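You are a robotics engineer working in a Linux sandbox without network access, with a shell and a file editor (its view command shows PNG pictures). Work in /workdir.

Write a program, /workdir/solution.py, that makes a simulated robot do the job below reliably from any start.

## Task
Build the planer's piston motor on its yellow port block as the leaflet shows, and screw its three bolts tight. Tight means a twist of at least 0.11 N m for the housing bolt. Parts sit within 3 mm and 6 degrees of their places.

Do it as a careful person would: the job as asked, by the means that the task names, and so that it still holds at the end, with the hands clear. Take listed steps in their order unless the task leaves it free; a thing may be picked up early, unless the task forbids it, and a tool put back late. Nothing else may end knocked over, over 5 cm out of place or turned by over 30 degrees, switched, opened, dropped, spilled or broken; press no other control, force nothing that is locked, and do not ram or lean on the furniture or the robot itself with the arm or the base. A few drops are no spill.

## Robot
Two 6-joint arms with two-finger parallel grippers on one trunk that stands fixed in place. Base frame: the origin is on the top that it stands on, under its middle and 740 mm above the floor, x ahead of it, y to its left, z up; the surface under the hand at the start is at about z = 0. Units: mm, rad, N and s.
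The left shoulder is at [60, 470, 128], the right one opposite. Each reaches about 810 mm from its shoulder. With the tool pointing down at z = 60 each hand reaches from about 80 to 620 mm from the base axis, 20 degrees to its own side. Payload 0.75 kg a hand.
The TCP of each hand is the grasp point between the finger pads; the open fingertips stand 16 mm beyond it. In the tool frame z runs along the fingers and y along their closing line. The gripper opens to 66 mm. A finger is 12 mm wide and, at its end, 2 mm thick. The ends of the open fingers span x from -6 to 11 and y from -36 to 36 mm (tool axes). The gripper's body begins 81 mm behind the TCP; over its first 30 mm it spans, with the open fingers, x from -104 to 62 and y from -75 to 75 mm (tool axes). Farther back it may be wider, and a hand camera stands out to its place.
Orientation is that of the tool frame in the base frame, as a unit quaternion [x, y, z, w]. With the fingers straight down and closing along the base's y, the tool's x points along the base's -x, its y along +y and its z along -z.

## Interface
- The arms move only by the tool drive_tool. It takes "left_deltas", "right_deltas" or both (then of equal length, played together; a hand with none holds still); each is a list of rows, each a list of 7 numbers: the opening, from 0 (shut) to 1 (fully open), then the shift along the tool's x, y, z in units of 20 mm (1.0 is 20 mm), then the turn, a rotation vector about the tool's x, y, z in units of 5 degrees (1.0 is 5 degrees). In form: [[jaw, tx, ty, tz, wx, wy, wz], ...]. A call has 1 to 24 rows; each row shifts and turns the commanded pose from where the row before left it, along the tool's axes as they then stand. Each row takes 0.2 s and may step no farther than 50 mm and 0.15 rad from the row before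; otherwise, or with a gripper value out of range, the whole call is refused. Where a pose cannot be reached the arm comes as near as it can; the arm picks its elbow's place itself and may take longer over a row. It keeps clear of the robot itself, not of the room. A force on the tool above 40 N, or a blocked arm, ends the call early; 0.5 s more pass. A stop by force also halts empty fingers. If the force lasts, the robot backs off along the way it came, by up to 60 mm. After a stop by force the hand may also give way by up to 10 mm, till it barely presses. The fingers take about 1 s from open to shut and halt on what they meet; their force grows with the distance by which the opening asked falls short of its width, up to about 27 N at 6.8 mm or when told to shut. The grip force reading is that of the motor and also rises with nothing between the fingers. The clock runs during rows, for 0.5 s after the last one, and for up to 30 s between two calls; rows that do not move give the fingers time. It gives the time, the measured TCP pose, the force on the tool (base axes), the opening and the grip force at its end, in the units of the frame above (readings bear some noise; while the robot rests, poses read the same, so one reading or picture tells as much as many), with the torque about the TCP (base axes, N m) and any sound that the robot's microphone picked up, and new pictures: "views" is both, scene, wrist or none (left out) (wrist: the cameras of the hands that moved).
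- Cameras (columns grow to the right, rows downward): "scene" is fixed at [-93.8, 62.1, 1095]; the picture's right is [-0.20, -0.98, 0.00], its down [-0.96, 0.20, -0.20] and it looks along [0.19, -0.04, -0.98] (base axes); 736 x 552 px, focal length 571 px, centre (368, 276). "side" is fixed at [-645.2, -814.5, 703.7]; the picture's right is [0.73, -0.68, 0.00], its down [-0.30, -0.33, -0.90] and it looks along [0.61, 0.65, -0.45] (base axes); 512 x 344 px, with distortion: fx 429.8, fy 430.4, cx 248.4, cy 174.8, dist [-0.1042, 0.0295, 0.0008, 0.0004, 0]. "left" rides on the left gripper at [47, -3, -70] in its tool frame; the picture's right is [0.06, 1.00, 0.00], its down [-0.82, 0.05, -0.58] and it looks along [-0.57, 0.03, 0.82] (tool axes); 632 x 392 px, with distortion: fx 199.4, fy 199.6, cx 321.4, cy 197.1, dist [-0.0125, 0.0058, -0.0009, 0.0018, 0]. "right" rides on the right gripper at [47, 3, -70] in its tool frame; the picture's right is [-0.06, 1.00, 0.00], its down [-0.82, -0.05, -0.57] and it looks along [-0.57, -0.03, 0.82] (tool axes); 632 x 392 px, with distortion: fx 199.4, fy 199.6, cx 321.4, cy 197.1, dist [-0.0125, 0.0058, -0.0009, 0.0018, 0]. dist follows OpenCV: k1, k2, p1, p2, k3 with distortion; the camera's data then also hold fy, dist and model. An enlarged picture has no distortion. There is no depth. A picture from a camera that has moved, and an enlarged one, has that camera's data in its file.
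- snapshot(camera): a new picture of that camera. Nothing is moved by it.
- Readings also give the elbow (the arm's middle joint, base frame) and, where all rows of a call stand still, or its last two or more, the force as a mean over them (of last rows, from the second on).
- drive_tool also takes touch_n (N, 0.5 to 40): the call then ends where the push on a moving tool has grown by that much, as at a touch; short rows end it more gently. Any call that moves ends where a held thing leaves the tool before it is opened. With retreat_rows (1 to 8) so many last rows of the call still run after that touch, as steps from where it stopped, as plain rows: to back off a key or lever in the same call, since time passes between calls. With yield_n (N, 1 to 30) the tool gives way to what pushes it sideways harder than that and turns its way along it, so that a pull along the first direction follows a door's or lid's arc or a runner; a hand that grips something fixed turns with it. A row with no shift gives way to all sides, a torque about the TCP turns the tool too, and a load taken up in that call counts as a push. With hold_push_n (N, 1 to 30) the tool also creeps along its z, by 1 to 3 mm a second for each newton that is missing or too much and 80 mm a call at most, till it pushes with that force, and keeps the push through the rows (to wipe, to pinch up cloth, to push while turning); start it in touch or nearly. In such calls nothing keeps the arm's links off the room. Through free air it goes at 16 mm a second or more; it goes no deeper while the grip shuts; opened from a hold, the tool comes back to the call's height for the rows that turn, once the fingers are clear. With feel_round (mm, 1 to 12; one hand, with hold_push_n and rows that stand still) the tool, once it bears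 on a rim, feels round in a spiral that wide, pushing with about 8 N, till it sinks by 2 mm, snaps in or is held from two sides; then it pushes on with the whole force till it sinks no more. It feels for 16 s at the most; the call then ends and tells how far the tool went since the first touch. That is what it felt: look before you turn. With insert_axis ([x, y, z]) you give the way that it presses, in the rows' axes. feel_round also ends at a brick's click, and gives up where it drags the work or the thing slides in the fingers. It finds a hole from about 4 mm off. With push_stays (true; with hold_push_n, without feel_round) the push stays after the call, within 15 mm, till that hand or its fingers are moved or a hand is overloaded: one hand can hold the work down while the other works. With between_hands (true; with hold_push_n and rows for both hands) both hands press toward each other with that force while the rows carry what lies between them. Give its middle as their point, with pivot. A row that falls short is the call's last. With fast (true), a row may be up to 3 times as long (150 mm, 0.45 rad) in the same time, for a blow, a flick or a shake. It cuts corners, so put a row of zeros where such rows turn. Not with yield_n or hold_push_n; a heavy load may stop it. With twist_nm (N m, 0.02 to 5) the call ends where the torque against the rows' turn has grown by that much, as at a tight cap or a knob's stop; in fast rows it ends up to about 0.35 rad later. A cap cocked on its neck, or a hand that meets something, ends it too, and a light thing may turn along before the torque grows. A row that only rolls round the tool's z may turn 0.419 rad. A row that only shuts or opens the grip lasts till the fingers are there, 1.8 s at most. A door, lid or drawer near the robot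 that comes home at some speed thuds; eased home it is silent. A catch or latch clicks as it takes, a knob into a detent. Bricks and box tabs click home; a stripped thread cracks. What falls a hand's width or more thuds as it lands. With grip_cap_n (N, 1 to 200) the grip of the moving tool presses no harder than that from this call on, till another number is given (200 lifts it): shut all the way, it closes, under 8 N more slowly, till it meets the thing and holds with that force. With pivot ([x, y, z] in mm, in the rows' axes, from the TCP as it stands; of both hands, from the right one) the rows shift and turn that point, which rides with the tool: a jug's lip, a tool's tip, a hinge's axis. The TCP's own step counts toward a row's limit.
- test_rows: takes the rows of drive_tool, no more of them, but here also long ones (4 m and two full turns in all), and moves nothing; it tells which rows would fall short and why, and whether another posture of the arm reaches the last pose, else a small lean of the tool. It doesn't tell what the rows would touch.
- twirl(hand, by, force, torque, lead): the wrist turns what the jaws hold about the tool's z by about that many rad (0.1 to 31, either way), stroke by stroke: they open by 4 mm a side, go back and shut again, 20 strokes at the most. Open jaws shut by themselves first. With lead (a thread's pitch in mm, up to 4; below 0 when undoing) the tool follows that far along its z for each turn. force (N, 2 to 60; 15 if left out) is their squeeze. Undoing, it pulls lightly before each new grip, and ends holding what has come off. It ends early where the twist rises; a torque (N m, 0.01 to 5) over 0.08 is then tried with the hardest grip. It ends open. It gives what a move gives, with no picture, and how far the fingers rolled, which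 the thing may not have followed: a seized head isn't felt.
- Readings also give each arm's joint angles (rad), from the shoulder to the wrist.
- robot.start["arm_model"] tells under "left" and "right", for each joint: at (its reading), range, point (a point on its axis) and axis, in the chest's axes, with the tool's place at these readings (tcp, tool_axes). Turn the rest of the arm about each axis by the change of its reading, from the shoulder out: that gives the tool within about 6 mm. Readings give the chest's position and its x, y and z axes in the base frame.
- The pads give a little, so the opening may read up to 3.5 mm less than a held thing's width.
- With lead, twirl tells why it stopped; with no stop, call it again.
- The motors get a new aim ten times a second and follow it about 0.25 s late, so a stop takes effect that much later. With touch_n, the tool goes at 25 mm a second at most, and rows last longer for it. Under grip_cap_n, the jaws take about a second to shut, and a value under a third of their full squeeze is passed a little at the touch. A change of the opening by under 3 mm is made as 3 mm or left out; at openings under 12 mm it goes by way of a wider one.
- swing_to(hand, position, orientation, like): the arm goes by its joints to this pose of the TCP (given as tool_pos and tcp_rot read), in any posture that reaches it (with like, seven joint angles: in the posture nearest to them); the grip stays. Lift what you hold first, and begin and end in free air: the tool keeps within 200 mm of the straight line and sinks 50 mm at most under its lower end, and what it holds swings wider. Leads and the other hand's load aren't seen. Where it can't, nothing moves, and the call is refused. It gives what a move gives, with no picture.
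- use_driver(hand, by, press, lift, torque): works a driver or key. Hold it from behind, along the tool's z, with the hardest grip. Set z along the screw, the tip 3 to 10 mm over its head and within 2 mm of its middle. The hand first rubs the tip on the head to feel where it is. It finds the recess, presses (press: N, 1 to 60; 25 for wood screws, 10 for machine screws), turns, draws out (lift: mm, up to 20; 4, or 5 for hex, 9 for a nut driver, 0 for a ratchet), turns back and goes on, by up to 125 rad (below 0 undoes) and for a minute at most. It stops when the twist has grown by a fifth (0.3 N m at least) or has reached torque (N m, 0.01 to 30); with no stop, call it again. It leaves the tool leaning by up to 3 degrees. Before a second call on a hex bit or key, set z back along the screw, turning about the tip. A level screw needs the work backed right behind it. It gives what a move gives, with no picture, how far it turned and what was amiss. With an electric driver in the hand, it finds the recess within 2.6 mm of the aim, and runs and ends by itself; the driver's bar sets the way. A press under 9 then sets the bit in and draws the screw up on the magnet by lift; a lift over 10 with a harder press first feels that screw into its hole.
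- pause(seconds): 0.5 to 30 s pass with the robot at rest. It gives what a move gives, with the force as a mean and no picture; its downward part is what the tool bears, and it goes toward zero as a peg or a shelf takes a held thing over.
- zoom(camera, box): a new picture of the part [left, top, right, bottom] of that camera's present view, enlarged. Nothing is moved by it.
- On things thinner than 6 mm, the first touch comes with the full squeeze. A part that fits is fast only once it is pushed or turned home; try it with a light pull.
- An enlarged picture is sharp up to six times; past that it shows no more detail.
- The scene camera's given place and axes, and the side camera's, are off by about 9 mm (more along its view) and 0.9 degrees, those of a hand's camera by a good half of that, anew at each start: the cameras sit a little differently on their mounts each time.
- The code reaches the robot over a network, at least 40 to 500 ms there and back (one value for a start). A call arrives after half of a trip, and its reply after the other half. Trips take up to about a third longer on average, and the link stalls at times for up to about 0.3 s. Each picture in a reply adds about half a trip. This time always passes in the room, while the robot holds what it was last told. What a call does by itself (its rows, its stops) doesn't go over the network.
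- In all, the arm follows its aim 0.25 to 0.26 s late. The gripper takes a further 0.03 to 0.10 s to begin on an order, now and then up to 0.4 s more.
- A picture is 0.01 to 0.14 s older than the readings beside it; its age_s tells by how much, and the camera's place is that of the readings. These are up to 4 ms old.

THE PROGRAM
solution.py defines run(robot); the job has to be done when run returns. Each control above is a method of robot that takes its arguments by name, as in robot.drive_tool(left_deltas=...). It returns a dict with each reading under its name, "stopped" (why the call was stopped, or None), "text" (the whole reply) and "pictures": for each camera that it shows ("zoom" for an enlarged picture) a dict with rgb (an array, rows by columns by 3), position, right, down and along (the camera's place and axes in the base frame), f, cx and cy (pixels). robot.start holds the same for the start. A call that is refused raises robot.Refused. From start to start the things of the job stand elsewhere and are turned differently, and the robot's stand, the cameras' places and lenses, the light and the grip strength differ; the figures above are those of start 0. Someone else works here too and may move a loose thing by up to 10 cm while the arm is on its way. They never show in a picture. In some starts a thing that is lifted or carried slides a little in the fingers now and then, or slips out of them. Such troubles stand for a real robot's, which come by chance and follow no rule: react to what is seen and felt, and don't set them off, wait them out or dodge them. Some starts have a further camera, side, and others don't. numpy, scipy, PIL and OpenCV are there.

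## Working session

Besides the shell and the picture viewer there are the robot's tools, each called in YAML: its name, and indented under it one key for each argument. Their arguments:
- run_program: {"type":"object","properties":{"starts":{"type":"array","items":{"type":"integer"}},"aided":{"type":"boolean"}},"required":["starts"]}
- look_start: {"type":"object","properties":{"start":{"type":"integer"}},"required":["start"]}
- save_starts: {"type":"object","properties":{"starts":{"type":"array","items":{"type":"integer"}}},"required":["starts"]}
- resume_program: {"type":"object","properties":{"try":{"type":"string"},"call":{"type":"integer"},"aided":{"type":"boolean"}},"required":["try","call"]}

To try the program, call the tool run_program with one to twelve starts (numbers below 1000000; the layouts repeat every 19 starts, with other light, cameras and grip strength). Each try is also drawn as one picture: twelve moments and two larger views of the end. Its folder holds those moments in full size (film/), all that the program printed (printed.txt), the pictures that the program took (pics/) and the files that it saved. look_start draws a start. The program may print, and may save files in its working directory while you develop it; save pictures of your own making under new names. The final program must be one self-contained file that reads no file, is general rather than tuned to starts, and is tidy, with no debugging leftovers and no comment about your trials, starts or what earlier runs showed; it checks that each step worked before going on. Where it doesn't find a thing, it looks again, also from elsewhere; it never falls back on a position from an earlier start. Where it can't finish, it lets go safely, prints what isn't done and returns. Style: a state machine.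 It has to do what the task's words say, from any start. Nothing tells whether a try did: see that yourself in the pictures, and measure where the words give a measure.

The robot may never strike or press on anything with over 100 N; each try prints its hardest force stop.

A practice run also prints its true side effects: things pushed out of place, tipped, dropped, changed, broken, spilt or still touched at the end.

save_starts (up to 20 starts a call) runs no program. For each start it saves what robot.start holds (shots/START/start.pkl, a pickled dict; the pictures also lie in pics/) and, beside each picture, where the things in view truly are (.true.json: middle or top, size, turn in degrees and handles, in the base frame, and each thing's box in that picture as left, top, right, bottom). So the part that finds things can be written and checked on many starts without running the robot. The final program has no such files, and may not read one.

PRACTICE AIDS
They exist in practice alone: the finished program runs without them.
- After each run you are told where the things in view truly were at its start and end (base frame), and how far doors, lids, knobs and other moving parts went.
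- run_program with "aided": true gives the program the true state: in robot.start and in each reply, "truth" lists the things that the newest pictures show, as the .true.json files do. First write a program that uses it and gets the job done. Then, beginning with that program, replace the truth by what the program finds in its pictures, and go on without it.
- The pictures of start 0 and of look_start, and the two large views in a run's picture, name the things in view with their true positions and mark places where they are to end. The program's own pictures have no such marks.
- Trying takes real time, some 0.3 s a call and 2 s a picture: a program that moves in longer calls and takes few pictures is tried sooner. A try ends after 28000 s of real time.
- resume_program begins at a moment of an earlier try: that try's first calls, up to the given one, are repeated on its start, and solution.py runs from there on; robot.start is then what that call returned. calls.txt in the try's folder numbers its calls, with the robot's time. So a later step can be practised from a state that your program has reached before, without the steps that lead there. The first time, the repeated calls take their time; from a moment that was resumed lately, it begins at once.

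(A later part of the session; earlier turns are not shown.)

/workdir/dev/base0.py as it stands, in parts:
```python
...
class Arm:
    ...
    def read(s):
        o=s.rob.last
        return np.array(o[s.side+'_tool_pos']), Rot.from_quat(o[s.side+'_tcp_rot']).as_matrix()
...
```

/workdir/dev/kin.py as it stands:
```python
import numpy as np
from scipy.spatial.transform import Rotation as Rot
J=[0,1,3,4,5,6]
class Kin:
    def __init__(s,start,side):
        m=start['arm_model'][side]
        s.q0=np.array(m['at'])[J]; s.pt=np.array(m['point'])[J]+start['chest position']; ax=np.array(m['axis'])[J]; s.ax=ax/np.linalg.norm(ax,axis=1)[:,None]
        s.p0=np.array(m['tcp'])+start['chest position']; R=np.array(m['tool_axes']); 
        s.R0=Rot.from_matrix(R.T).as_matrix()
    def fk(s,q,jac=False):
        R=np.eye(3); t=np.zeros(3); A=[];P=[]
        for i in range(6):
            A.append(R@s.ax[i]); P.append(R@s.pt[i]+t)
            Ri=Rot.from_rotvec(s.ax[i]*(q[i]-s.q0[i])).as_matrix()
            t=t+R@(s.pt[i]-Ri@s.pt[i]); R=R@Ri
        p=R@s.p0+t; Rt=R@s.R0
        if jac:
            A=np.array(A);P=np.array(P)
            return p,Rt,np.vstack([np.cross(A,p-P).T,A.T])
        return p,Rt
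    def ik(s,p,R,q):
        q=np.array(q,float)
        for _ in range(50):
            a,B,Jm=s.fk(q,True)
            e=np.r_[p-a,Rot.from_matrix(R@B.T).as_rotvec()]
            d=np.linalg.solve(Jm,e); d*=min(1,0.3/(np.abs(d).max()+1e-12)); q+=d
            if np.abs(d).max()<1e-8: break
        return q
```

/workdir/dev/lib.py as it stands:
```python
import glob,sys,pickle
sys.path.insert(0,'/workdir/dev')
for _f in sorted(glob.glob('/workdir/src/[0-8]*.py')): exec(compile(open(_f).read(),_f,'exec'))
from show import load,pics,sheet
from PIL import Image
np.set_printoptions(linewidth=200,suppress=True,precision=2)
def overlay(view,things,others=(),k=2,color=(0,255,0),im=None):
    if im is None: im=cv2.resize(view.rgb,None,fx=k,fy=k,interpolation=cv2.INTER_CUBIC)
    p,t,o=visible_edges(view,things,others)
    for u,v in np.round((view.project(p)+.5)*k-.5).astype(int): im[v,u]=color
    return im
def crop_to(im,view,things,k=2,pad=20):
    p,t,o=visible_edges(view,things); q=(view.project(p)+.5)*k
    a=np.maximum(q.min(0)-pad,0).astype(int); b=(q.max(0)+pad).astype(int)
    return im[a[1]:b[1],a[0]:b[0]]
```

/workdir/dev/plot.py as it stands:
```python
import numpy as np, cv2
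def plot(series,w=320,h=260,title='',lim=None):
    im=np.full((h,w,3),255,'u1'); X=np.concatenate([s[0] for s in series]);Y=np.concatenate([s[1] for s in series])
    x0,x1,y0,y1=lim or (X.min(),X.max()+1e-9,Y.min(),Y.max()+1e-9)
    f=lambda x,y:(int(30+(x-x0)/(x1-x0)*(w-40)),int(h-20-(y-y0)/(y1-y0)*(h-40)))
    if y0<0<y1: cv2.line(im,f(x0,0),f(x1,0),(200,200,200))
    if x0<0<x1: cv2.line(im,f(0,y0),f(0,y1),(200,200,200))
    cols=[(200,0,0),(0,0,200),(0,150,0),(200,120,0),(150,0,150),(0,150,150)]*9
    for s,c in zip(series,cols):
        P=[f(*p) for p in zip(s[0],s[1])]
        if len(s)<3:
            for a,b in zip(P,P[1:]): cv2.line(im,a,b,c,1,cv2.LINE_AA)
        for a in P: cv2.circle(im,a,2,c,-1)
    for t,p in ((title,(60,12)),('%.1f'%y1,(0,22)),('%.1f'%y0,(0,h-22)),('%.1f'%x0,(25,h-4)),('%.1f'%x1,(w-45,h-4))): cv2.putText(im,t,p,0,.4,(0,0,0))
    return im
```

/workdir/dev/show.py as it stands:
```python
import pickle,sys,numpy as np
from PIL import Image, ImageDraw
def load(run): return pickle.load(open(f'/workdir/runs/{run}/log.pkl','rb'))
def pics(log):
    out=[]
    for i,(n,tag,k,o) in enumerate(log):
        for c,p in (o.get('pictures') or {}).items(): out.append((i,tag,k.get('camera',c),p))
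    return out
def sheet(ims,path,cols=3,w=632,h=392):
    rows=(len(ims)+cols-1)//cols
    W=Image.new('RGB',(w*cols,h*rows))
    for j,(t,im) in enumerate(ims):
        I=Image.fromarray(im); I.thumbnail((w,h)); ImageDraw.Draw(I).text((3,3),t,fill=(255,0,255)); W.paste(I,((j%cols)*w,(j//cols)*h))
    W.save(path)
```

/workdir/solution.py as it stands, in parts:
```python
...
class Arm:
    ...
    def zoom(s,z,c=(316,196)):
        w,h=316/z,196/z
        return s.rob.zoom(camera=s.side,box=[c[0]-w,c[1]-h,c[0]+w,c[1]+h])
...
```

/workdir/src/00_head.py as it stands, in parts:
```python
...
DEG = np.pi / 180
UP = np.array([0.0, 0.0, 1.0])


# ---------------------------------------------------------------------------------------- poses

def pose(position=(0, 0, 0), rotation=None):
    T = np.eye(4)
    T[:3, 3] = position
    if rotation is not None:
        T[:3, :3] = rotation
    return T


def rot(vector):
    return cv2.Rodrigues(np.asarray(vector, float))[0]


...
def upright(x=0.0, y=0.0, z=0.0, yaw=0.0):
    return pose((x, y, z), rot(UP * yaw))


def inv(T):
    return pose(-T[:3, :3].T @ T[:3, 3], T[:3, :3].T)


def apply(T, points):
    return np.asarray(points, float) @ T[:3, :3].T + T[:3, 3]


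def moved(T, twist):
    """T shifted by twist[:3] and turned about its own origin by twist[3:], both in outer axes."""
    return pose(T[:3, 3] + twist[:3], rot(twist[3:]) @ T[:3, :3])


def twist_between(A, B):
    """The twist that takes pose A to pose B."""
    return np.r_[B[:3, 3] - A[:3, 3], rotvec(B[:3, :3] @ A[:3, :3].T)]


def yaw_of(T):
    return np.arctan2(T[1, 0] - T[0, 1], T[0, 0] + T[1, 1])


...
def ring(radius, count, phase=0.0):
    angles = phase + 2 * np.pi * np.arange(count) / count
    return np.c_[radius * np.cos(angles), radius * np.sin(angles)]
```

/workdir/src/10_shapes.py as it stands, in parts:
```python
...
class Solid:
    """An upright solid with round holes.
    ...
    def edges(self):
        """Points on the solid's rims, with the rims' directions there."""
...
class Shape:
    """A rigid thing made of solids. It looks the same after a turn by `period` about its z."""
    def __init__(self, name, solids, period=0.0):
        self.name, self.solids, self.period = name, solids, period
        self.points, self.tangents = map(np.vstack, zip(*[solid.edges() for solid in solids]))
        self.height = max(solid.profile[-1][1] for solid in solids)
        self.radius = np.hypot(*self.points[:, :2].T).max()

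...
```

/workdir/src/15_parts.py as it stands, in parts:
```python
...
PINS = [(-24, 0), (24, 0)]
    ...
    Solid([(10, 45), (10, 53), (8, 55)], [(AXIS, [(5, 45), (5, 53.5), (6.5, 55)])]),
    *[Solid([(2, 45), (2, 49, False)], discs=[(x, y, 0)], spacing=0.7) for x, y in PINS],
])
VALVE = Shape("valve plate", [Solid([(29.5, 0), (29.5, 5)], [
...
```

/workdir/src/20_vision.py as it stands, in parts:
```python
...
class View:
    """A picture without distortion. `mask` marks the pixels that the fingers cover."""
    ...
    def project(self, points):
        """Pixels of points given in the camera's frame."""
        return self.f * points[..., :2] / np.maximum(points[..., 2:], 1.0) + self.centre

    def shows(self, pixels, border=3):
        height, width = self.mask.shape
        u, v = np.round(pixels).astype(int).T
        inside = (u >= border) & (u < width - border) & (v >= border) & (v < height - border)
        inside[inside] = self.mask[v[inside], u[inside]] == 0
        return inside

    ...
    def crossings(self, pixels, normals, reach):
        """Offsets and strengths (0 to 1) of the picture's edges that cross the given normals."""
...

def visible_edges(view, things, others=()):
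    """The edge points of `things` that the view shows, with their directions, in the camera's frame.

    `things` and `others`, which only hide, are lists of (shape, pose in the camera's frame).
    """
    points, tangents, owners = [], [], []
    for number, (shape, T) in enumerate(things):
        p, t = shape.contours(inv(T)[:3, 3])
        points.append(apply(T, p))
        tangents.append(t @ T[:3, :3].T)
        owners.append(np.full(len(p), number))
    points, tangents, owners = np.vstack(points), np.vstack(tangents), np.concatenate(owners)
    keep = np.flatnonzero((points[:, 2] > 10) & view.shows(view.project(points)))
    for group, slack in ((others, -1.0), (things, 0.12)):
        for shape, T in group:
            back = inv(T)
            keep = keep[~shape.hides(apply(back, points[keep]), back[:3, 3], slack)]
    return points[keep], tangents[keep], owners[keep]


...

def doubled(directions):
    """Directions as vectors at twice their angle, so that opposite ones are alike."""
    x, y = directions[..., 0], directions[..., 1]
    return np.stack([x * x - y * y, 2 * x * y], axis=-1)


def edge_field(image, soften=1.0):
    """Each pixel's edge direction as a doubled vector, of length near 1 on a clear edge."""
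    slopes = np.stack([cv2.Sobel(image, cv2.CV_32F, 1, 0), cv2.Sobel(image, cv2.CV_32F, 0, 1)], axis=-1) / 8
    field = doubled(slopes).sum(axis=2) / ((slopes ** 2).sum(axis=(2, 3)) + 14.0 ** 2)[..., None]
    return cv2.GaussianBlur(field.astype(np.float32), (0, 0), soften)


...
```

```bash
cd /workdir/dev; cat > b5.py <<'EOF'
from lib import *
from kin import J,Kin
from plot import plot
np.set_printoptions(precision=2)
rows=[]
for s in (0,1):
  log=load('004_start%d'%s)
  for side,yaw in (('left',-73),):
    K=Kin(log[0][3],side); O=[o for n,tag,k,o in log if tag=='tri' and n=='drive_tool' and side+'_deltas' in k]
    R=rot(UP*yaw*DEG)@np.diag([-1.,1,-1]); q0=K.ik(np.array([210,0,125.]),R,np.array(O[0][side+'_joint angles'])[J]); amp=np.array([3,9,-6,4,4,3])*1e-3
    X=[];Y=[];W=[]
    for k,o in zip([1,2,3,4,5,4,3,2,1,0,-1,-2,-3,-4,-5,-4,-3,-2,-1,0,1,2,3,4],O):
        q=np.array(o[side+'_joint angles'])[J]; p,R,Jm=K.fk(q,True); X.append(1000*(q0+k*amp-q)); Y.append(Jm[:3].T@o[side+'_force']/1000); W.append(Jm[3:].T@o[side+'_ft_torque'])
    X=np.array(X);Y=np.array(Y);W=np.array(W)
    rows.append(np.hstack([plot([(X[:,j],Y[:,j]),(X[:,j],W[:,j])],title='j%d'%j,w=300,h=240) for j in range(6)]))
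Image.fromarray(np.vstack(rows)).save('/tmp/a.png')
EOF
python3 b5.py
```

```text
(no output)
```

View /tmp/a.png

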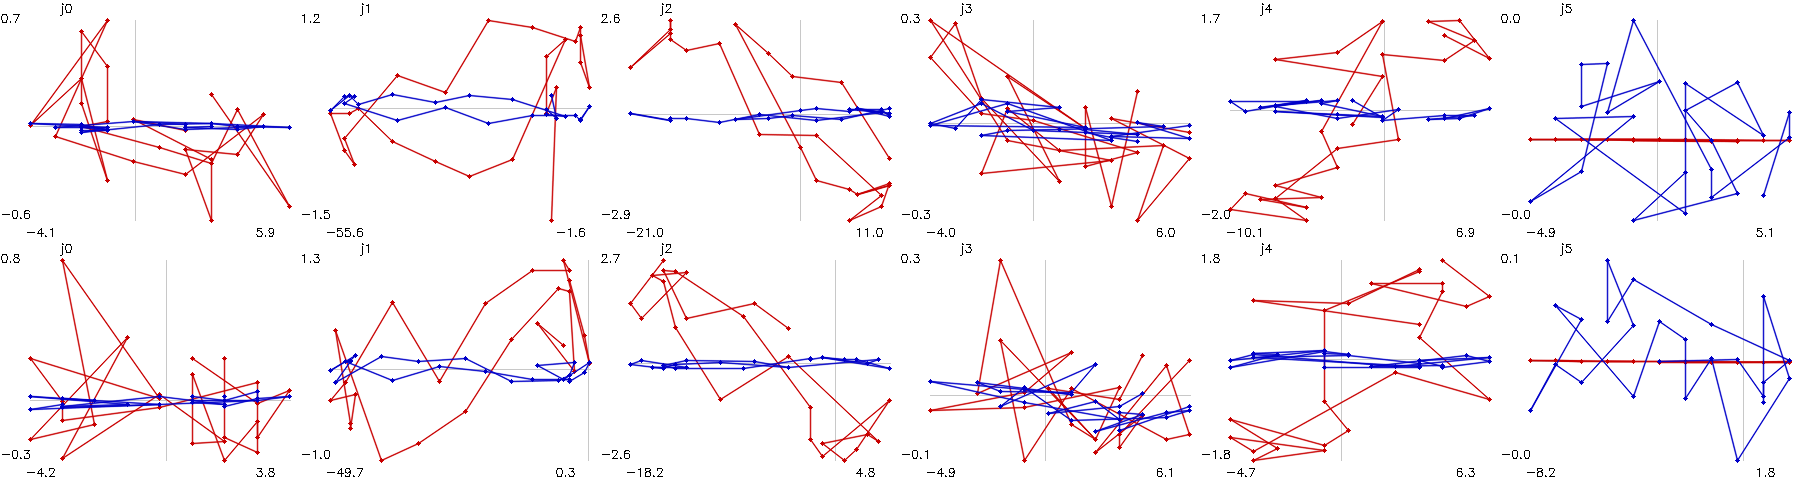

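```bash
cd /workdir; python3 - <<'EOF'
import re
s=open('src/20_vision.py').read()
a=s.index('def visible_edges'); b=s.index('def doubled')
new='''def visible_edges(view, shape, T, others=()):
    """The shape's edge points that the view shows, with their directions, in the camera's frame.

    T is its pose in that frame, and `others` lists the (shape, pose) of what may hide it.
    """
    points, tangents = shape.contours(inv(T)[:3, 3])
    points, tangents = apply(T, points), tangents @ T[:3, :3].T
    keep = np.flatnonzero((points[:, 2] > 10) & view.shows(view.project(points)))
    for (screen, place), slack in [(other, -1.0) for other in others] + [((shape, T), 0.12)]:
        back = inv(place)
        keep = keep[~screen.hides(apply(back, points[keep]), back[:3, 3], slack)]
    return points[keep], tangents[keep]


class Fit:
    """A pose in the camera's frame, how well the picture bears it out, and what it tells of it."""

    def __init__(self, T, support=0.0, count=0, information=np.zeros((6, 6))):
        self.T, self.support, self.count, self.information = T, support, count, information


def pixel_jacobian(view, points, normals, origin):
    """How edge points move along their normals under a twist about `origin`."""
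    scale = view.f / points[:, 2:]
    pull = scale * np.c_[normals, -(normals * points[:, :2]).sum(axis=1) / points[:, 2]]
    return np.c_[pull, np.cross(points - origin, pull)]


def fit_edges(view, shape, T, prior, doubt, others, blur):
    """Refines a pose T whose edges may be off by `blur` pixels. `doubt` is the prior's covariance."""
    stiffness = np.linalg.inv(doubt)
    for stage, sigma in enumerate([s for s in (8, 5, 3, 2, 1.4) if s <= blur] + [1.0, 0.8]):
        if stage % 2 == 0:
            points, tangents = visible_edges(view, shape, T, others)
            if len(points) < 12:
                return Fit(prior)
            local, local_tangents = apply(inv(T), points), tangents @ T[:3, :3]
        anchors, normals = view.normals(apply(T, local), local_tangents @ T[:3, :3].T)
        offsets, strengths = view.crossings(anchors, normals, int(2.5 * sigma + 2))
        for _ in range(6):
            points = apply(T, local)
            gaps = offsets - ((view.project(points) - anchors) * normals).sum(axis=1)[:, None]
            votes = strengths * np.exp(-0.5 * (gaps / sigma) ** 2)
            total = votes.sum(axis=1)
            pulls = (votes * gaps).sum(axis=1) / (total + 1e-9)
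            weights = total / (total + 0.25) / (6 * sigma ** 2)
            J = pixel_jacobian(view, points, normals, T[:3, 3])
            information = J.T @ (J * weights[:, None])
            T = moved(T, np.linalg.solve(information + stiffness,
                                         J.T @ (weights * pulls) + stiffness @ twist_between(T, prior)))
    return Fit(T, votes.max(axis=1).mean(), len(points), information)


def shift_search(view, points, tangents, reach):
    """The turn about the camera, by up to `reach` pixels, that lays edge points best on the picture's edges."""
    pixels, normals = view.normals(points, tangents)
    scale = min(1.0, 24 / reach)
    reach = int(np.ceil(reach * scale))
    field = edge_field(cv2.resize(view.image, None, fx=scale, fy=scale, interpolation=cv2.INTER_AREA))
    field = cv2.copyMakeBorder(field, *[reach + 1] * 4, cv2.BORDER_CONSTANT, value=0)
    u, v = np.round((pixels + 0.5) * scale - 0.5).astype(int).T + 1
    template = np.zeros((np.ptp(v) + 1, np.ptp(u) + 1, 2), np.float32)
    np.add.at(template, (v - v.min(), u - u.min()), doubled(normals))
    window = field[v.min():v.max() + 2 * reach + 1, u.min():u.max() + 2 * reach + 1]
    shift = (np.array(cv2.minMaxLoc(cv2.matchTemplate(window, template, cv2.TM_CCORR))[3]) - reach) / scale
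    middle = pixels.mean(axis=0) - view.centre
    a, b = (np.r_[p, view.f] / np.linalg.norm(np.r_[p, view.f]) for p in (middle, middle + shift))
    return rot(np.cross(a, b))


def locate(view, shape, prior, doubt, others=()):
    """Fits a shape that is expected at `prior`, searching as widely as the covariance `doubt` asks."""
    points, tangents = visible_edges(view, shape, prior, others)
    if len(points) < 12:
        return Fit(prior)
    J = pixel_jacobian(view, points, view.normals(points, tangents)[1], prior[:3, 3])
    blur = np.sqrt(((J @ doubt) * J).sum(axis=1).max())
    axis = prior[:3, 2]
    swing = min(2 * np.sqrt(axis @ doubt[3:, 3:] @ axis), shape.period / 2)
    count = int(swing * shape.radius / 3 + 0.5)
    fits = []
    for yaw in np.arange(-count, count + 1) * swing / (count + 0.5):
        T = prior @ upright(yaw=yaw)
        fits.append(fit_edges(view, shape, T, prior, doubt, others, min(blur + 1, 3)))
        if blur > 3 and fits[-1].count:
            turn = shift_search(view, *visible_edges(view, shape, T, others), 2.5 * blur)
            T = pose(turn @ T[:3, 3], (turn if blur > 25 else np.eye(3)) @ T[:3, :3])
            fits.append(fit_edges(view, shape, T, prior, doubt, others, 2 + blur / 4))

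    def merit(fit):
        twist = twist_between(prior, fit.T)
        return fit.support - 0.004 * twist @ np.linalg.solve(doubt, twist)
    return max(fits, key=merit)


'''
s=s[:a]+new+s[b:]
open('src/20_vision.py','w').write(s)
h=open('src/00_head.py').read()
h=h.replace('''def yaw_of(T):''','''def spread(T, sigmas):
    """The covariance, in outer axes, of a twist with these spreads along and about T's own axes."""
    axes = np.kron(np.eye(2), T[:3, :3])
    return axes @ np.diag(np.square(sigmas)) @ axes.T


def carried(lever):
    """The matrix that refers a twist to a point `lever` away from its origin."""
    matrix = np.eye(6)
    matrix[:3, 3:] = np.cross(np.eye(3), lever).T
    return matrix


def yaw_of(T):''')
open('src/00_head.py','w').write(h)
p=open('src/15_parts.py').read()
p=p.replace('''spacing=0.7) for x, y in PINS],
])''','''spacing=0.7) for x, y in PINS],
], 2 * np.pi)''')
p+='''TRAY_HOLES = [(x, y) for x in (-46, 0, 46) for y in (-46, 0, 46)]
TRAY = Shape("piston tray", [
    Solid([(0, 0, False), (0, 3)], discs=[(x, y, 6) for x in (-57.5, 57.5) for y in (-80, 80)], spacing=2),
    Solid([(0, 3, False), (0, 19.5)], [(TRAY_HOLES, [(7, 4, False), (7, 19.5)])],
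          [(x, y, 4) for x in (-59.5, 59.5) for y in (-59.5, 59.5)], spacing=1.5)], np.pi)
SHAFT_HOLE = (0, 69)
BOLT_HOLES = [(0, 23), (0, -23), (0, -69)]
STAND = Shape("bolt stand", [
    Solid([(0, 0, False), (0, 3)], discs=[(x, y, 6) for x in (-12.5, 12.5) for y in (-99.5, 99.5)], spacing=1.5),
    Solid([(0, 3, False), (0, 32)], [(SHAFT_HOLE, [(8.5, 4, False), (8.5, 32)]), (BOLT_HOLES, [(5.5, 4, False), (5.5, 32)])],
          [(x, y, 4) for x in (-14, 14) for y in (-82, 82)], spacing=1.5)], 2 * np.pi)
'''
open('src/15_parts.py','w').write(p)
EOF
cat > src/25_fingers.py <<'EOF'


class Fingers:
    """The edges of a gripper's two fingers at one opening, in the tool frame."""

    period, radius = 0.0, 40.0
    NEAR, FAR, OUTER = np.array([[0.194, 0.105, -1], [-0.353, 0.098, -1], [0.198, 0.453, -1]])

    def __init__(self, width):
        near, far = np.array([7.8, width / 2 - 0.05, TIP]), np.array([-2.25, width / 2 - 0.05, TIP])
        outer = near + [0, 1.55, 0]
        lines = [(near, far, 24), (near, outer, 3), (near, near + 45 * self.NEAR, 30),
                 (far, far + 45 * self.FAR, 45), (outer, outer + 45 * self.OUTER, 45)]
        points = np.vstack([np.linspace(a, b, 2 * count + 1)[1::2] for a, b, count in lines])
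        tangents = np.vstack([np.tile((b - a) / np.linalg.norm(b - a), (count, 1)) for a, b, count in lines])
        knuckle, root = outer + 58 * self.OUTER, far + 78 * self.FAR
        cover = np.array([far, near, outer, knuckle, knuckle + [0, 90, 0], root + [0, 90, 0], root])
        mirror = np.array([1, -1, 1])
        self.points, self.tangents = np.r_[points, points * mirror], np.r_[tangents, tangents * mirror]
        self.covers = [cover, cover * mirror]

    def contours(self, eye):
        return self.points, self.tangents

    def hides(self, points, eye, slack):
        return np.zeros(len(points), bool)

    def mask(self, view, mount):
        """Marks the fingers in a view from the camera at `mount`."""
        for cover in self.covers:
            corners = np.round(view.project(apply(inv(mount), cover))).astype(np.int32)
            cv2.fillPoly(view.mask, [corners], 1)
            cv2.polylines(view.mask, [corners], True, 1, int(3 + view.f / 60))
EOF
cat > src/30_estimate.py <<'EOF'


# ------------------------------------------------------------------------------------- estimate

class Thing:
    """A part or fixture in the room, or the scene camera."""

    def __init__(self, shape, T):
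        self.shape, self.pose = shape, T

    def nudge(self, twist):
        self.pose = moved(self.pose, twist)

    def as_camera(self):
        """Its pose, and how that changes with its six unknowns."""
        return self.pose, np.eye(6)


class Estimate:
    """A Kalman filter over six unknowns of each member: a thing's pose or an arm's joint offsets."""

    def __init__(self):
        self.members, self.P = [], np.zeros((0, 0))

    def span(self, member):
        if member not in self.members:
            self.members.append(member)
            self.P = np.pad(self.P, (0, 6))
        first = 6 * self.members.index(member)
        return slice(first, first + 6)

    def loosen(self, member, covariance):
        span = self.span(member)
        self.P[span, span] += covariance

    def reset(self, member, covariance):
        span = self.span(member)
        self.P[span], self.P[:, span] = 0, 0
        self.P[span, span] = covariance

    def sighting(self, eye, thing):
        """The pose in which a camera should see a thing, its covariance and its derivative."""
        camera, camera_jacobian = eye.as_camera()
        axes = np.kron(np.eye(2), camera[:3, :3].T)
        H = np.zeros((6, len(self.P)))
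        H[:, self.span(thing)] = axes
        H[:, self.span(eye)] = -axes @ carried(thing.pose[:3, 3] - camera[:3, 3]) @ camera_jacobian
        T = inv(camera) @ thing.pose
        distance = np.linalg.norm(T[:3, 3])
        noise = np.diag(np.r_[[0.0007 * distance] * 3, [0.15 / thing.shape.radius] * 3] ** 2)
        noise[:3, :3] += 0.003 ** 2 * np.outer(T[:3, 3], T[:3, 3])
        return T, H @ self.P @ H.T + noise, H

    def update(self, eye, thing, fit):
        T, doubt, H = self.sighting(eye, thing)
        stiffness = np.linalg.inv(doubt)
        gain = self.P @ H.T @ stiffness
        self.P = self.P - gain @ (doubt - np.linalg.inv(stiffness + fit.information)) @ gain.T
        self.P = (self.P + self.P.T) / 2
        for member, step in zip(self.members, (gain @ twist_between(T, fit.T)).reshape(-1, 6)):
            member.nudge(step)
            self.loosen(member, np.diag((0.03 * step) ** 2))
EOF
cat > src/40_arm.py <<'EOF'


# ------------------------------------------------------------------------------------------ arms

JOINTS = [0, 1, 3, 4, 5, 6]
DOWN = np.diag([-1.0, 1.0, -1.0])


class Trouble(Exception):
    """A step did not go as it should."""


class Chain:
    """The kinematics of an arm's six joints in the base frame."""

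    def __init__(self, start, side):
        model = start["arm_model"][side]
        chest = pose(start["chest position"], np.array(start["chest axes"]).T)
        axes = np.array(model["axis"])[JOINTS] @ chest[:3, :3].T
        self.axes = axes / np.linalg.norm(axes, axis=1, keepdims=True)
        self.points = apply(chest, np.array(model["point"])[JOINTS])
        self.zero = np.array(model["at"])[JOINTS]
        self.tool = chest @ pose(model["tcp"], Rotation.from_matrix(np.array(model["tool_axes"]).T).as_matrix())

    def forward(self, joints):
        """The tool's pose and its twist for a unit turn of each joint."""
        T, axes, points = np.eye(4), [], []
        for axis, point, angle in zip(self.axes, self.points, joints - self.zero):
            axes.append(T[:3, :3] @ axis)
            points.append(apply(T, point))
            R = rot(axis * angle)
            T = T @ pose(point - R @ point, R)
        T = T @ self.tool
        return T, np.c_[np.cross(axes, T[:3, 3] - points), axes].T

    def inverse(self, target, joints):
        for _ in range(60):
            T, J = self.forward(joints)
            step = np.linalg.solve(J, twist_between(T, target))
            if np.abs(step).max() < 1e-6:
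                return joints
            joints = joints + step * min(1.0, 0.2 / np.abs(step).max())
        raise Trouble("a pose is out of reach")


class Arm:
    """An arm with its gripper and camera.

    `joints` are the joint readings and `offsets` what the true angles differ from them. Friction
    lets a joint rest within `play` of its aim plus `sag`; both are learnt while the arm moves.
    """

    def __init__(self, robot, side, estimate):
        self.robot, self.side, self.estimate = robot, side, estimate
        self.chain = Chain(robot.start, side)
        self.offsets = np.zeros(6)
        self.sag, self.play = SAG.copy(), PLAY.copy()
        self.joints = self.aim = np.array(robot.start[side + "_joint angles"])[JOINTS]
        self.jaw, self.load, self.grip = 1.0, None, None
        self.lens = robot.start["pictures"][side]
        self.mount = inv(self.chain.tool) @ View(self.lens).given
        estimate.reset(self, np.eye(6) * 0.035 ** 2)
        self.take_reading(robot.start)

    def nudge(self, step):
        self.offsets = self.offsets + step

    def tool(self):
        """Where the tool truly is."""
        return self.chain.forward(self.joints + self.offsets)[0]

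    def as_camera(self):
        tool, J = self.chain.forward(self.joints + self.offsets)
        camera = tool @ self.mount
        return camera, carried(camera[:3, 3] - tool[:3, 3]) @ J

    def take_reading(self, reply):
        """Merges the coarse joint readings with the finer reading of the tool's position."""
        coarse = np.array(reply[self.side + "_joint angles"])[JOINTS]
        T, J = self.chain.forward(coarse)
        gap = reply[self.side + "_tool_pos"] - T[:3, 3]
        joints = coarse + J[:3].T @ np.linalg.solve(J[:3] @ J[:3].T + np.eye(3) * 120.0 ** 2, gap)
        self.estimate.loosen(self, np.eye(6) * (0.0003 ** 2 + 0.008 ** 2 * ((joints - self.joints) ** 2).sum()))
        self.joints, self.width = joints, reply[self.side + "_grip_width"]
        self.force = np.array(reply[self.side + "_force"])

    def drive(self, aims, **options):
        """Plays a list of joint aims. Raises Trouble where the robot stops the move."""
        rows, here = [], self.chain.forward(self.aim)[0]
        for aim in aims:
            there = self.chain.forward(aim)[0]
            twist = twist_between(here, there)
            count = int(max(np.linalg.norm(twist[:3]) / 48, np.linalg.norm(twist[3:]) / 0.14)) + 1
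            for _ in range(count):
                step = twist.reshape(2, 3) @ here[:3, :3] / count
                rows.append([self.jaw, *(step[0] / 20).tolist(), *(step[1] / (5 * DEG)).tolist()])
                here = moved(here, twist / count)
        self.aim = aims[-1]
        for first in range(0, len(rows), 24):
            reply = self.robot.drive_tool(**{self.side + "_deltas": rows[first:first + 24]}, **options)
            self.take_reading(reply)
            if reply["stopped"]:
                self.aim = self.joints - self.sag
                raise Trouble(reply["stopped"])

    def follow(self, path, free=True):
        """Leads the joints along a path of readings, then eases the aims so that nothing creeps on."""
        heading = np.sign(path[-1] - self.joints) * (np.abs(path[-1] - self.joints) > 2e-4)
        moving, aims, here = heading != 0, [], self.joints
        for joints in path:
            heading = np.where(moving & (np.abs(joints - here) > 2e-4), np.sign(joints - here), heading)
            if not aims:
                aims.append(np.where(moving, here - self.sag + 0.8 * heading * self.play, self.aim))
            aims.append(np.where(moving, joints - self.sag + heading * self.play, self.aim))
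            here = joints
        self.drive(aims + [aims[-1]] * 2 + [aims[-1] - heading * self.play])
        if free:
            miss = (self.joints - path[-1]) * moving
            play = np.clip(self.play - 0.25 * heading * miss, 0.5 * PLAY, 2 * PLAY)
            self.sag, self.play = self.sag + miss + heading * (play - self.play), play

    def joints_for(self, target):
        return self.chain.inverse(target, self.joints + self.offsets) - self.offsets

    def line(self, start, goal, pace):
        """A path of readings that takes the tool straight from `start` to `goal`, `pace` mm a row."""
        ends = [self.chain.forward(joints)[0][:3, 3] for joints in (start, goal)]
        count = int(max(np.linalg.norm(ends[1] - ends[0]) / pace, np.abs(goal - start).max() / 0.11)) + 1
        path = []
        for share in np.arange(1, count + 1) / count:
            joints = start + share * (goal - start)
            T = pose(ends[0] + share * (ends[1] - ends[0]), self.chain.forward(joints)[0][:3, :3])
            path.append(self.chain.inverse(T, joints))
        return path

    def move(self, *targets, pace=35.0, free=True):
        path = [self.joints]
        for target in targets:
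            path += self.line(path[-1], self.chain.inverse(target, path[-1] + self.offsets) - self.offsets, pace)
        self.follow(path[1:], free)

    def settle(self, target):
        """Swings to a pose in free air, which leaves the robot's own aim known again."""
        aim = self.joints_for(target) - self.sag
        T = self.chain.forward(aim)[0]
        self.take_reading(self.robot.swing_to(
            hand=self.side, position=T[:3, 3].tolist(), like=np.insert(aim, 2, 0).tolist(),
            orientation=Rotation.from_matrix(T[:3, :3]).as_quat().tolist()))
        self.aim = aim

    def set_jaw(self, width, **options):
        self.jaw = float(np.clip(width / OPENING, 0, 1))
        self.drive([self.aim], **options)

    def pointing_down(self, point, turn=0.0):
        """The tool's pose at `point`, fingers down, with the wrist rolled by `turn` from its middle."""
        dx, dy = np.asarray(point)[:2] - self.chain.points[0, :2]
        return pose(point, rot(UP * (np.arctan2(dy, dx) + turn)) @ DOWN)
EOF
cat > src/05_consts.py <<'EOF'
EOF
rm src/05_consts.py
python3 - <<'EOF'
p='/workdir/src/00_head.py'
h=open(p).read()
h=h.replace('''UP = np.array([0.0, 0.0, 1.0])
''','''UP = np.array([0.0, 0.0, 1.0])
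OPENING = 66.0
TIP = 18.15
SAG = np.array([0, 22, 4, 0, 0, 0]) / 1000
PLAY = np.array([3, 21, 9, 2, 3, 3]) / 1000
''')
open(p,'w').write(h)
EOF
python3 - <<'EOF'
import pickle,numpy as np
st=pickle.load(open('/workdir/shots/3/start.pkl','rb'))
print(st.keys()); p=st['pictures']['left']; print({k:v for k,v in p.items() if k!='rgb'}); print({k:v for k,v in st['pictures']['scene'].items() if k!='rgb'}); print(st['left_tool_pos'],st['arm_model']['left']['tcp'],st['left_tcp_rot'])
for s in range(19):
    st=pickle.load(open(f'/workdir/shots/{s}/start.pkl','rb')); print(s,st['left_tool_pos'],st['right_tool_pos'],st['chest position'],np.round(st['pictures']['scene']['position']),round(st['pictures']['scene']['f']),'side' in st['pictures'])
EOF
```

```text
dict_keys(['stopped', 'text', 'time', 'left_tool_pos', 'left_tcp_rot', 'left_force', 'left_ft_torque', 'left_grip_width', 'left_grasp_force', 'left_joint angles', 'left_elbow', 'right_tool_pos', 'right_tcp_rot', 'right_force', 'right_ft_torque', 'right_grip_width', 'right_grasp_force', 'right_joint angles', 'right_elbow', 'chest position', 'chest axes', 'pictures', 'arm_model'])
{'position': array([348.9, 467.4, 274. ]), 'right': array([-0.0589,  0.9982,  0.0035]), 'down': array([0.8225, 0.0466, 0.5668]), 'along': array([ 0.5657,  0.0362, -0.8239]), 'f': 199.4, 'cx': 321.4, 'cy': 197.1, 'fy': 199.6, 'dist': array([-0.0125,  0.0058, -0.0009,  0.0018,  0.    ]), 'model': 'radial', 'age_s': 0.045}
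{'position': array([-104.4, -219.8, 1108.5]), 'right': array([ 0.3287, -0.9444,  0.    ]), 'down': array([-0.8996, -0.3131, -0.3045]), 'along': array([ 0.2876,  0.1001, -0.9525]), 'f': 530.2, 'cx': 368.0, 'cy': 276.0, 'age_s': 0.048}
[395.5, 469.8, 204.3] [395.3, 469.7, 76.2] [0.0, 1.0, 0.002, -0.005]
0 [395.5, 470.5, 204.3] [279.5, -311.8, 352.8] [0.1, -0.1, 127.9] [ -94.   62. 1095.] 571 True
1 [396.5, 470.7, 274.4] [330.5, -414.5, 279.1] [-0.1, 0.1, 128.0] [  44.   66. 1165.] 449 True
2 [396.9, 470.4, 303.9] [294.5, -334.4, 307.0] [0.0, -0.1, 128.0] [ -44.  322. 1092.] 594 True
3 [395.5, 469.8, 204.3] [334.6, -426.5, 333.8] [0.1, 0.1, 128.1] [-104. -220. 1108.] 530 True
4 [397.0, 470.4, 299.0] [347.6, -388.1, 303.8] [0.0, 0.0, 128.0] [-170.  231. 1102.] 615 True
5 [396.1, 469.5, 204.6] [256.2, -331.1, 365.0] [-0.0, 0.1, 128.0] [-123.  364. 1049.] 710 True
6 [396.0, 469.5, 204.6] [275.0, -316.1, 317.8] [-0.1, 0.1, 128.2] [-252. -257. 1377.] 723 True
7 [397.0, 470.4, 309.5] [349.9, -384.1, 313.6] [0.1, 0.1, 128.1] [ -51.  232. 1127.] 631 True
8 [397.1, 469.3, 282.5] [340.5, -410.6, 286.7] [-0.2, 0.1, 128.1] [ -98.  -44. 1133.] 479 True
9 [397.0, 470.9, 309.3] [299.5, -462.4, 312.7] [0.1, -0.1, 128.0] [-152. -105. 1150.] 553 True
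10 [396.8, 469.8, 263.4] [295.7, -462.4, 269.0] [0.1, 0.1, 127.9] [ 312.    2. 1165.] 758 True
11 [396.1, 470.5, 204.4] [300.5, -344.1, 325.4] [-0.0, 0.2, 128.1] [  80.  205. 1117.] 636 True
12 [396.4, 469.5, 275.2] [364.4, -395.3, 279.7] [-0.1, 0.1, 127.9] [-162.   22. 1123.] 606 True
13 [397.0, 469.4, 293.3] [316.7, -440.8, 297.6] [0.1, -0.3, 128.1] [-134. -134. 1140.] 522 True
14 [396.0, 469.8, 204.6] [278.6, -417.6, 318.7] [0.0, 0.1, 127.8] [-119.  248. 1106.] 714 True
15 [395.7, 470.3, 204.6] [334.5, -361.4, 327.6] [-0.0, -0.0, 128.0] [-148.  420. 1401.] 750 True
16 [396.5, 470.3, 261.2] [251.1, -378.1, 264.9] [0.1, -0.1, 128.2] [-114.  242. 1098.] 546 True
17 [396.5, 470.7, 253.2] [319.0, -469.9, 258.4] [0.1, -0.1, 127.9] [ -93.  -54. 1167.] 500 True
18 [396.8, 470.4, 290.7] [306.2, -434.6, 295.1] [0.0, 0.0, 128.0] [  96.   93. 1176.] 477 True
```

```bash
cd /workdir; python3 - <<'EOF'
p='src/30_estimate.py'
s=open(p).read()
a=s.index('class Thing:'); b=s.index('class Estimate:')
s=s[:a]+'''class Thing:
    """A part or a fixture in the room."""

    def __init__(self, shape, T):
        self.shape, self.pose = shape, T

    def nudge(self, twist):
        self.pose = moved(self.pose, twist)

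    def corners(self, margin=0.0):
        """Points that enclose the thing."""
        rim = ring(self.shape.radius + margin, 12)
        return apply(self.pose, [(x, y, z) for x, y in rim for z in (0, self.shape.height)])


class SceneCamera:
    name = "scene"

    def __init__(self, robot, estimate):
        self.lens = View(robot.start["pictures"]["scene"])
        self.pose = self.lens.given
        estimate.reset(self, spread(self.pose, [7, 7, 14, 0.012, 0.012, 0.012]))

    def nudge(self, twist):
        self.pose = moved(self.pose, twist)

    def as_camera(self):
        """The camera's pose, and how that changes with its six unknowns."""
        return self.pose, np.eye(6)


'''+s[b:]
s=s.replace("a thing's pose or an arm's joint offsets","a pose, or an arm's joint offsets")
open(p,'w').write(s)
p='src/40_arm.py'
s=open(p).read()
s=s.replace('self.side','self.name').replace('''        self.lens = robot.start["pictures"][side]
        self.mount = inv(self.chain.tool) @ View(self.lens).given
''','''        self.lens = View(robot.start["pictures"][side])
        self.mount = inv(self.chain.tool) @ self.lens.given
''')
open(p,'w').write(s)
EOF
cat > src/50_sight.py <<'EOF'


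# ---------------------------------------------------------------------------------------- sight

class Sight:
    """Takes pictures and keeps the estimate of where the things and the hands are."""

    def __init__(self, robot):
        self.robot, self.estimate, self.things = robot, Estimate(), []
        self.scene = SceneCamera(robot, self.estimate)
        self.left, self.right = (Arm(robot, side, self.estimate) for side in ("left", "right"))

    def picture(self, eye, points=None, most=3.5):
        """A new view, enlarged as far as still shows all the points."""
        size = np.array(eye.lens.mask.shape[::-1], float)
        half, middle = size / 2, size / 2
        if points is not None:
            pixels = np.clip(eye.lens.project(apply(inv(eye.as_camera()[0]), points)), 0, size)
            half = half * max((np.ptp(pixels, axis=0) / size).max(), 1 / most)
            middle = np.clip((pixels.min(axis=0) + pixels.max(axis=0)) / 2, half, size - half)
        box = np.round(np.r_[middle - half, middle + half]).astype(int).tolist()
        view = View(self.robot.zoom(camera=eye.name, box=box)["pictures"]["zoom"])
        if eye is not self.scene:
            Fingers(eye.width).mask(view, eye.mount)
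        return view

    def calibrate(self, arm):
        """Finds where the hand's camera sits, from the edges of the fingers."""
        view, fingers, nominal = self.picture(arm), Fingers(arm.width), inv(arm.mount)
        view.mask[:] = 0
        doubt = carried(nominal[:3, 3]) @ np.diag(np.square([4, 4, 5, 0.007, 0.007, 0.007])) @ carried(nominal[:3, 3]).T
        fits = []
        for depth in np.arange(-12, 13, 3):
            T = pose((0, 0, depth)) @ nominal
            T[:3, 3] = shift_search(view, *visible_edges(view, fingers, T), 30) @ T[:3, 3]
            fits.append(fit_edges(view, fingers, T, nominal, doubt, (), 3))
        fit = max(fits, key=lambda fit: fit.support)
        if fit.support > 0.55:
            arm.mount = inv(fit.T)
        return fit.support > 0.55

    def screens(self, eye, thing):
        """What may hide part of a thing from a camera, as (shape, pose in the camera's frame)."""
        back = inv(eye.as_camera()[0])

        def cone(thing):
            middle = apply(back @ thing.pose, UP * thing.shape.height / 2)
            distance = np.linalg.norm(middle)
            return middle / distance, np.arcsin(min(1, np.hypot(thing.shape.radius, thing.shape.height / 2) / distance))
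        axis, angle = cone(thing)
        return [(other.shape, back @ other.pose) for other in self.things
                if other is not thing and np.arccos(np.clip(cone(other)[0] @ axis, -1, 1)) < angle + cone(other)[1]]

    def observe(self, eye, view, thing, least=0.25):
        """Fits a thing in a view and takes the fit into the estimate. Tells whether it was seen."""
        T, doubt, _ = self.estimate.sighting(eye, thing)
        fit = locate(view, thing.shape, T, doubt, self.screens(eye, thing))
        if fit.support > least:
            self.estimate.update(eye, thing, fit)
        return fit.support > least

    def add(self, shape, T, slack, turn):
        """Enters a thing that stands upright near T, within about `slack` mm and `turn` rad."""
        thing = Thing(shape, T)
        self.things.append(thing)
        self.estimate.reset(thing, np.diag(np.square([slack, slack, 0.3, 0.002, 0.002, turn])))
        return thing

    def tiles(self, area):
        """Enlarged scene views that cover an area (x0, y0, x1, y1), each with its own part of it."""
        xs, ys = (np.linspace(area[i], area[i + 2], int((area[i + 2] - area[i]) / 300) + 2) for i in (0, 1))
        tiles = []
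        for x0, x1 in zip(xs, xs[1:]):
            for y0, y1 in zip(ys, ys[1:]):
                corners = [(x, y, z) for x in (x0 - 40, x1 + 40) for y in (y0 - 40, y1 + 40) for z in (0, 50)]
                tiles.append((self.picture(self.scene, corners, 6), (x0, y0, x1, y1)))
        return tiles
EOF
cat > dev/harness.py <<'EOF'


# ======================= DEV HARNESS
import pickle, time, os, sys, io, traceback
np.set_printoptions(linewidth=200, suppress=True, precision=2)
LOG=[]; FITS=[]; CALL=[0]; T0=time.time()
_note=open('notes.txt','a',buffering=1)
def note(*a): print('[%d]'%CALL[0],*a,file=_note)
class Rec:
    def __init__(s, robot): s.r=robot; s.start=robot.start; s.Refused=robot.Refused; s.tag=''; s.last=robot.start
    def __getattr__(s,n):
        f=getattr(s.r,n)
        def g(**k):
            CALL[0]+=1
            o=f(**k)
            for c,p in (o.get('pictures') or {}).items(): p['call']=CALL[0]
            r={a:b for a,b in o.items() if a not in('pictures',)}
            if n=='zoom': r['cam']={a:b for a,b in o['pictures']['zoom'].items() if a!='rgb'}
            else:
                s.last=o
                if n in('drive_tool','swing_to') and not o.get('stopped'): r.pop('text',None)
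            if o.get('stopped') or n=='twirl': note(n,'STOPPED',o.get('stopped'),'|',o['text'][:300].replace('\n',' '))
            LOG.append((CALL[0],n,s.tag,k,r))
            return o
        return g
_vi=View.__init__
def _view_init(self,p): _vi(self,p); self.call=p.get('call',0)
View.__init__=_view_init
_locate=locate
def locate(view,shape,prior,doubt,others=(),**k):
    t=time.process_time(); f=_locate(view,shape,prior,doubt,others,**k); d=twist_between(prior,f.T)
    R=prior[:3,:3]
    FITS.append(dict(call=view.call,shape=shape.name,prior=prior,doubt=doubt,others=[(s.name,T) for s,T in others],T=f.T,support=f.support,count=f.count,mask=cv2.imencode('.png',view.mask)[1]))
    note('   fit %-16s f%4d sup %.2f n %4d d'%(shape.name,view.f,f.support,f.count),d[:3]@R,np.degrees(d[3:]@R),'chi %.1f cpu %.2f'%(np.sqrt(d@np.linalg.solve(doubt,d)),time.process_time()-t))
    return f
class _P(pickle.Pickler):
    def persistent_id(s,o):
        if isinstance(o,Rec): return ('robot',0)
        if isinstance(o,Shape): return ('shape',o.name)
        if isinstance(o,type) and globals().get(o.__name__) is o: return ('class',o.__name__)
        if isinstance(o,np.ndarray) and o.ndim==3 and o.size>100000: return ('none',0)
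def checkpoint(obj,name):
    with open('state_%04d_%s.pkl'%(CALL[0],name),'wb') as f: _P(f).dump(obj)
    dump()
def restore(path,robot):
    class U(pickle.Unpickler):
        def persistent_load(s,i):
            if i[0]=='robot': return robot
            if i[0]=='none': return None
            if i[0]=='class': return globals()[i[1]]
            return [v for v in globals().values() if isinstance(v,Shape) and v.name==i[1]][0]
    CALL[0]=int(os.path.basename(path).split('_')[1])
    return U(open(path,'rb')).load()
def dump():
    pickle.dump((LOG,FITS),open('log.pkl','wb'))
def run(robot):
    cv2.setNumThreads(1)
    rob=Rec(robot)
    try: dev_main(rob)
    except Exception: traceback.print_exc(limit=-4,file=sys.stdout); note(traceback.format_exc())
    finally: dump(); print('calls',CALL[0],'wall %.0f cpu %.0f'%(time.time()-T0,time.process_time()))
EOF
cat > build.sh <<'EOF'
#!/bin/bash
# usage: build.sh [experiment.py]   (no argument: the final file)
cd /workdir
if [ -z "$1" ]; then cat src/*.py > solution.py; else cat src/*.py dev/harness.py "$@" > solution.py; fi
python3 -m py_compile solution.py && wc -l solution.py
EOF
chmod +x build.sh
cat > dev/e4.py <<'EOF'
def dev_main(rob):
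    S=Sight(rob)
    for arm in (S.left,S.right):
        T=arm.tool(); arm.settle(pose(T[:3,3]+UP*15,T[:3,:3]))
        y=np.sign(T[1,3])
        arm.move(arm.pointing_down((360,y*500,260)))
        m=arm.mount; ok=S.calibrate(arm); note('calib',ok,twist_between(m,arm.mount))
    S.picture(S.scene,[(x,y,0) for x in (-20,470) for y in (-430,430)])
    S.tiles((0,-400,450,400))
    checkpoint(S,'tiles')
EOF
./build.sh dev/e4.py
```

```text
876 solution.py
```

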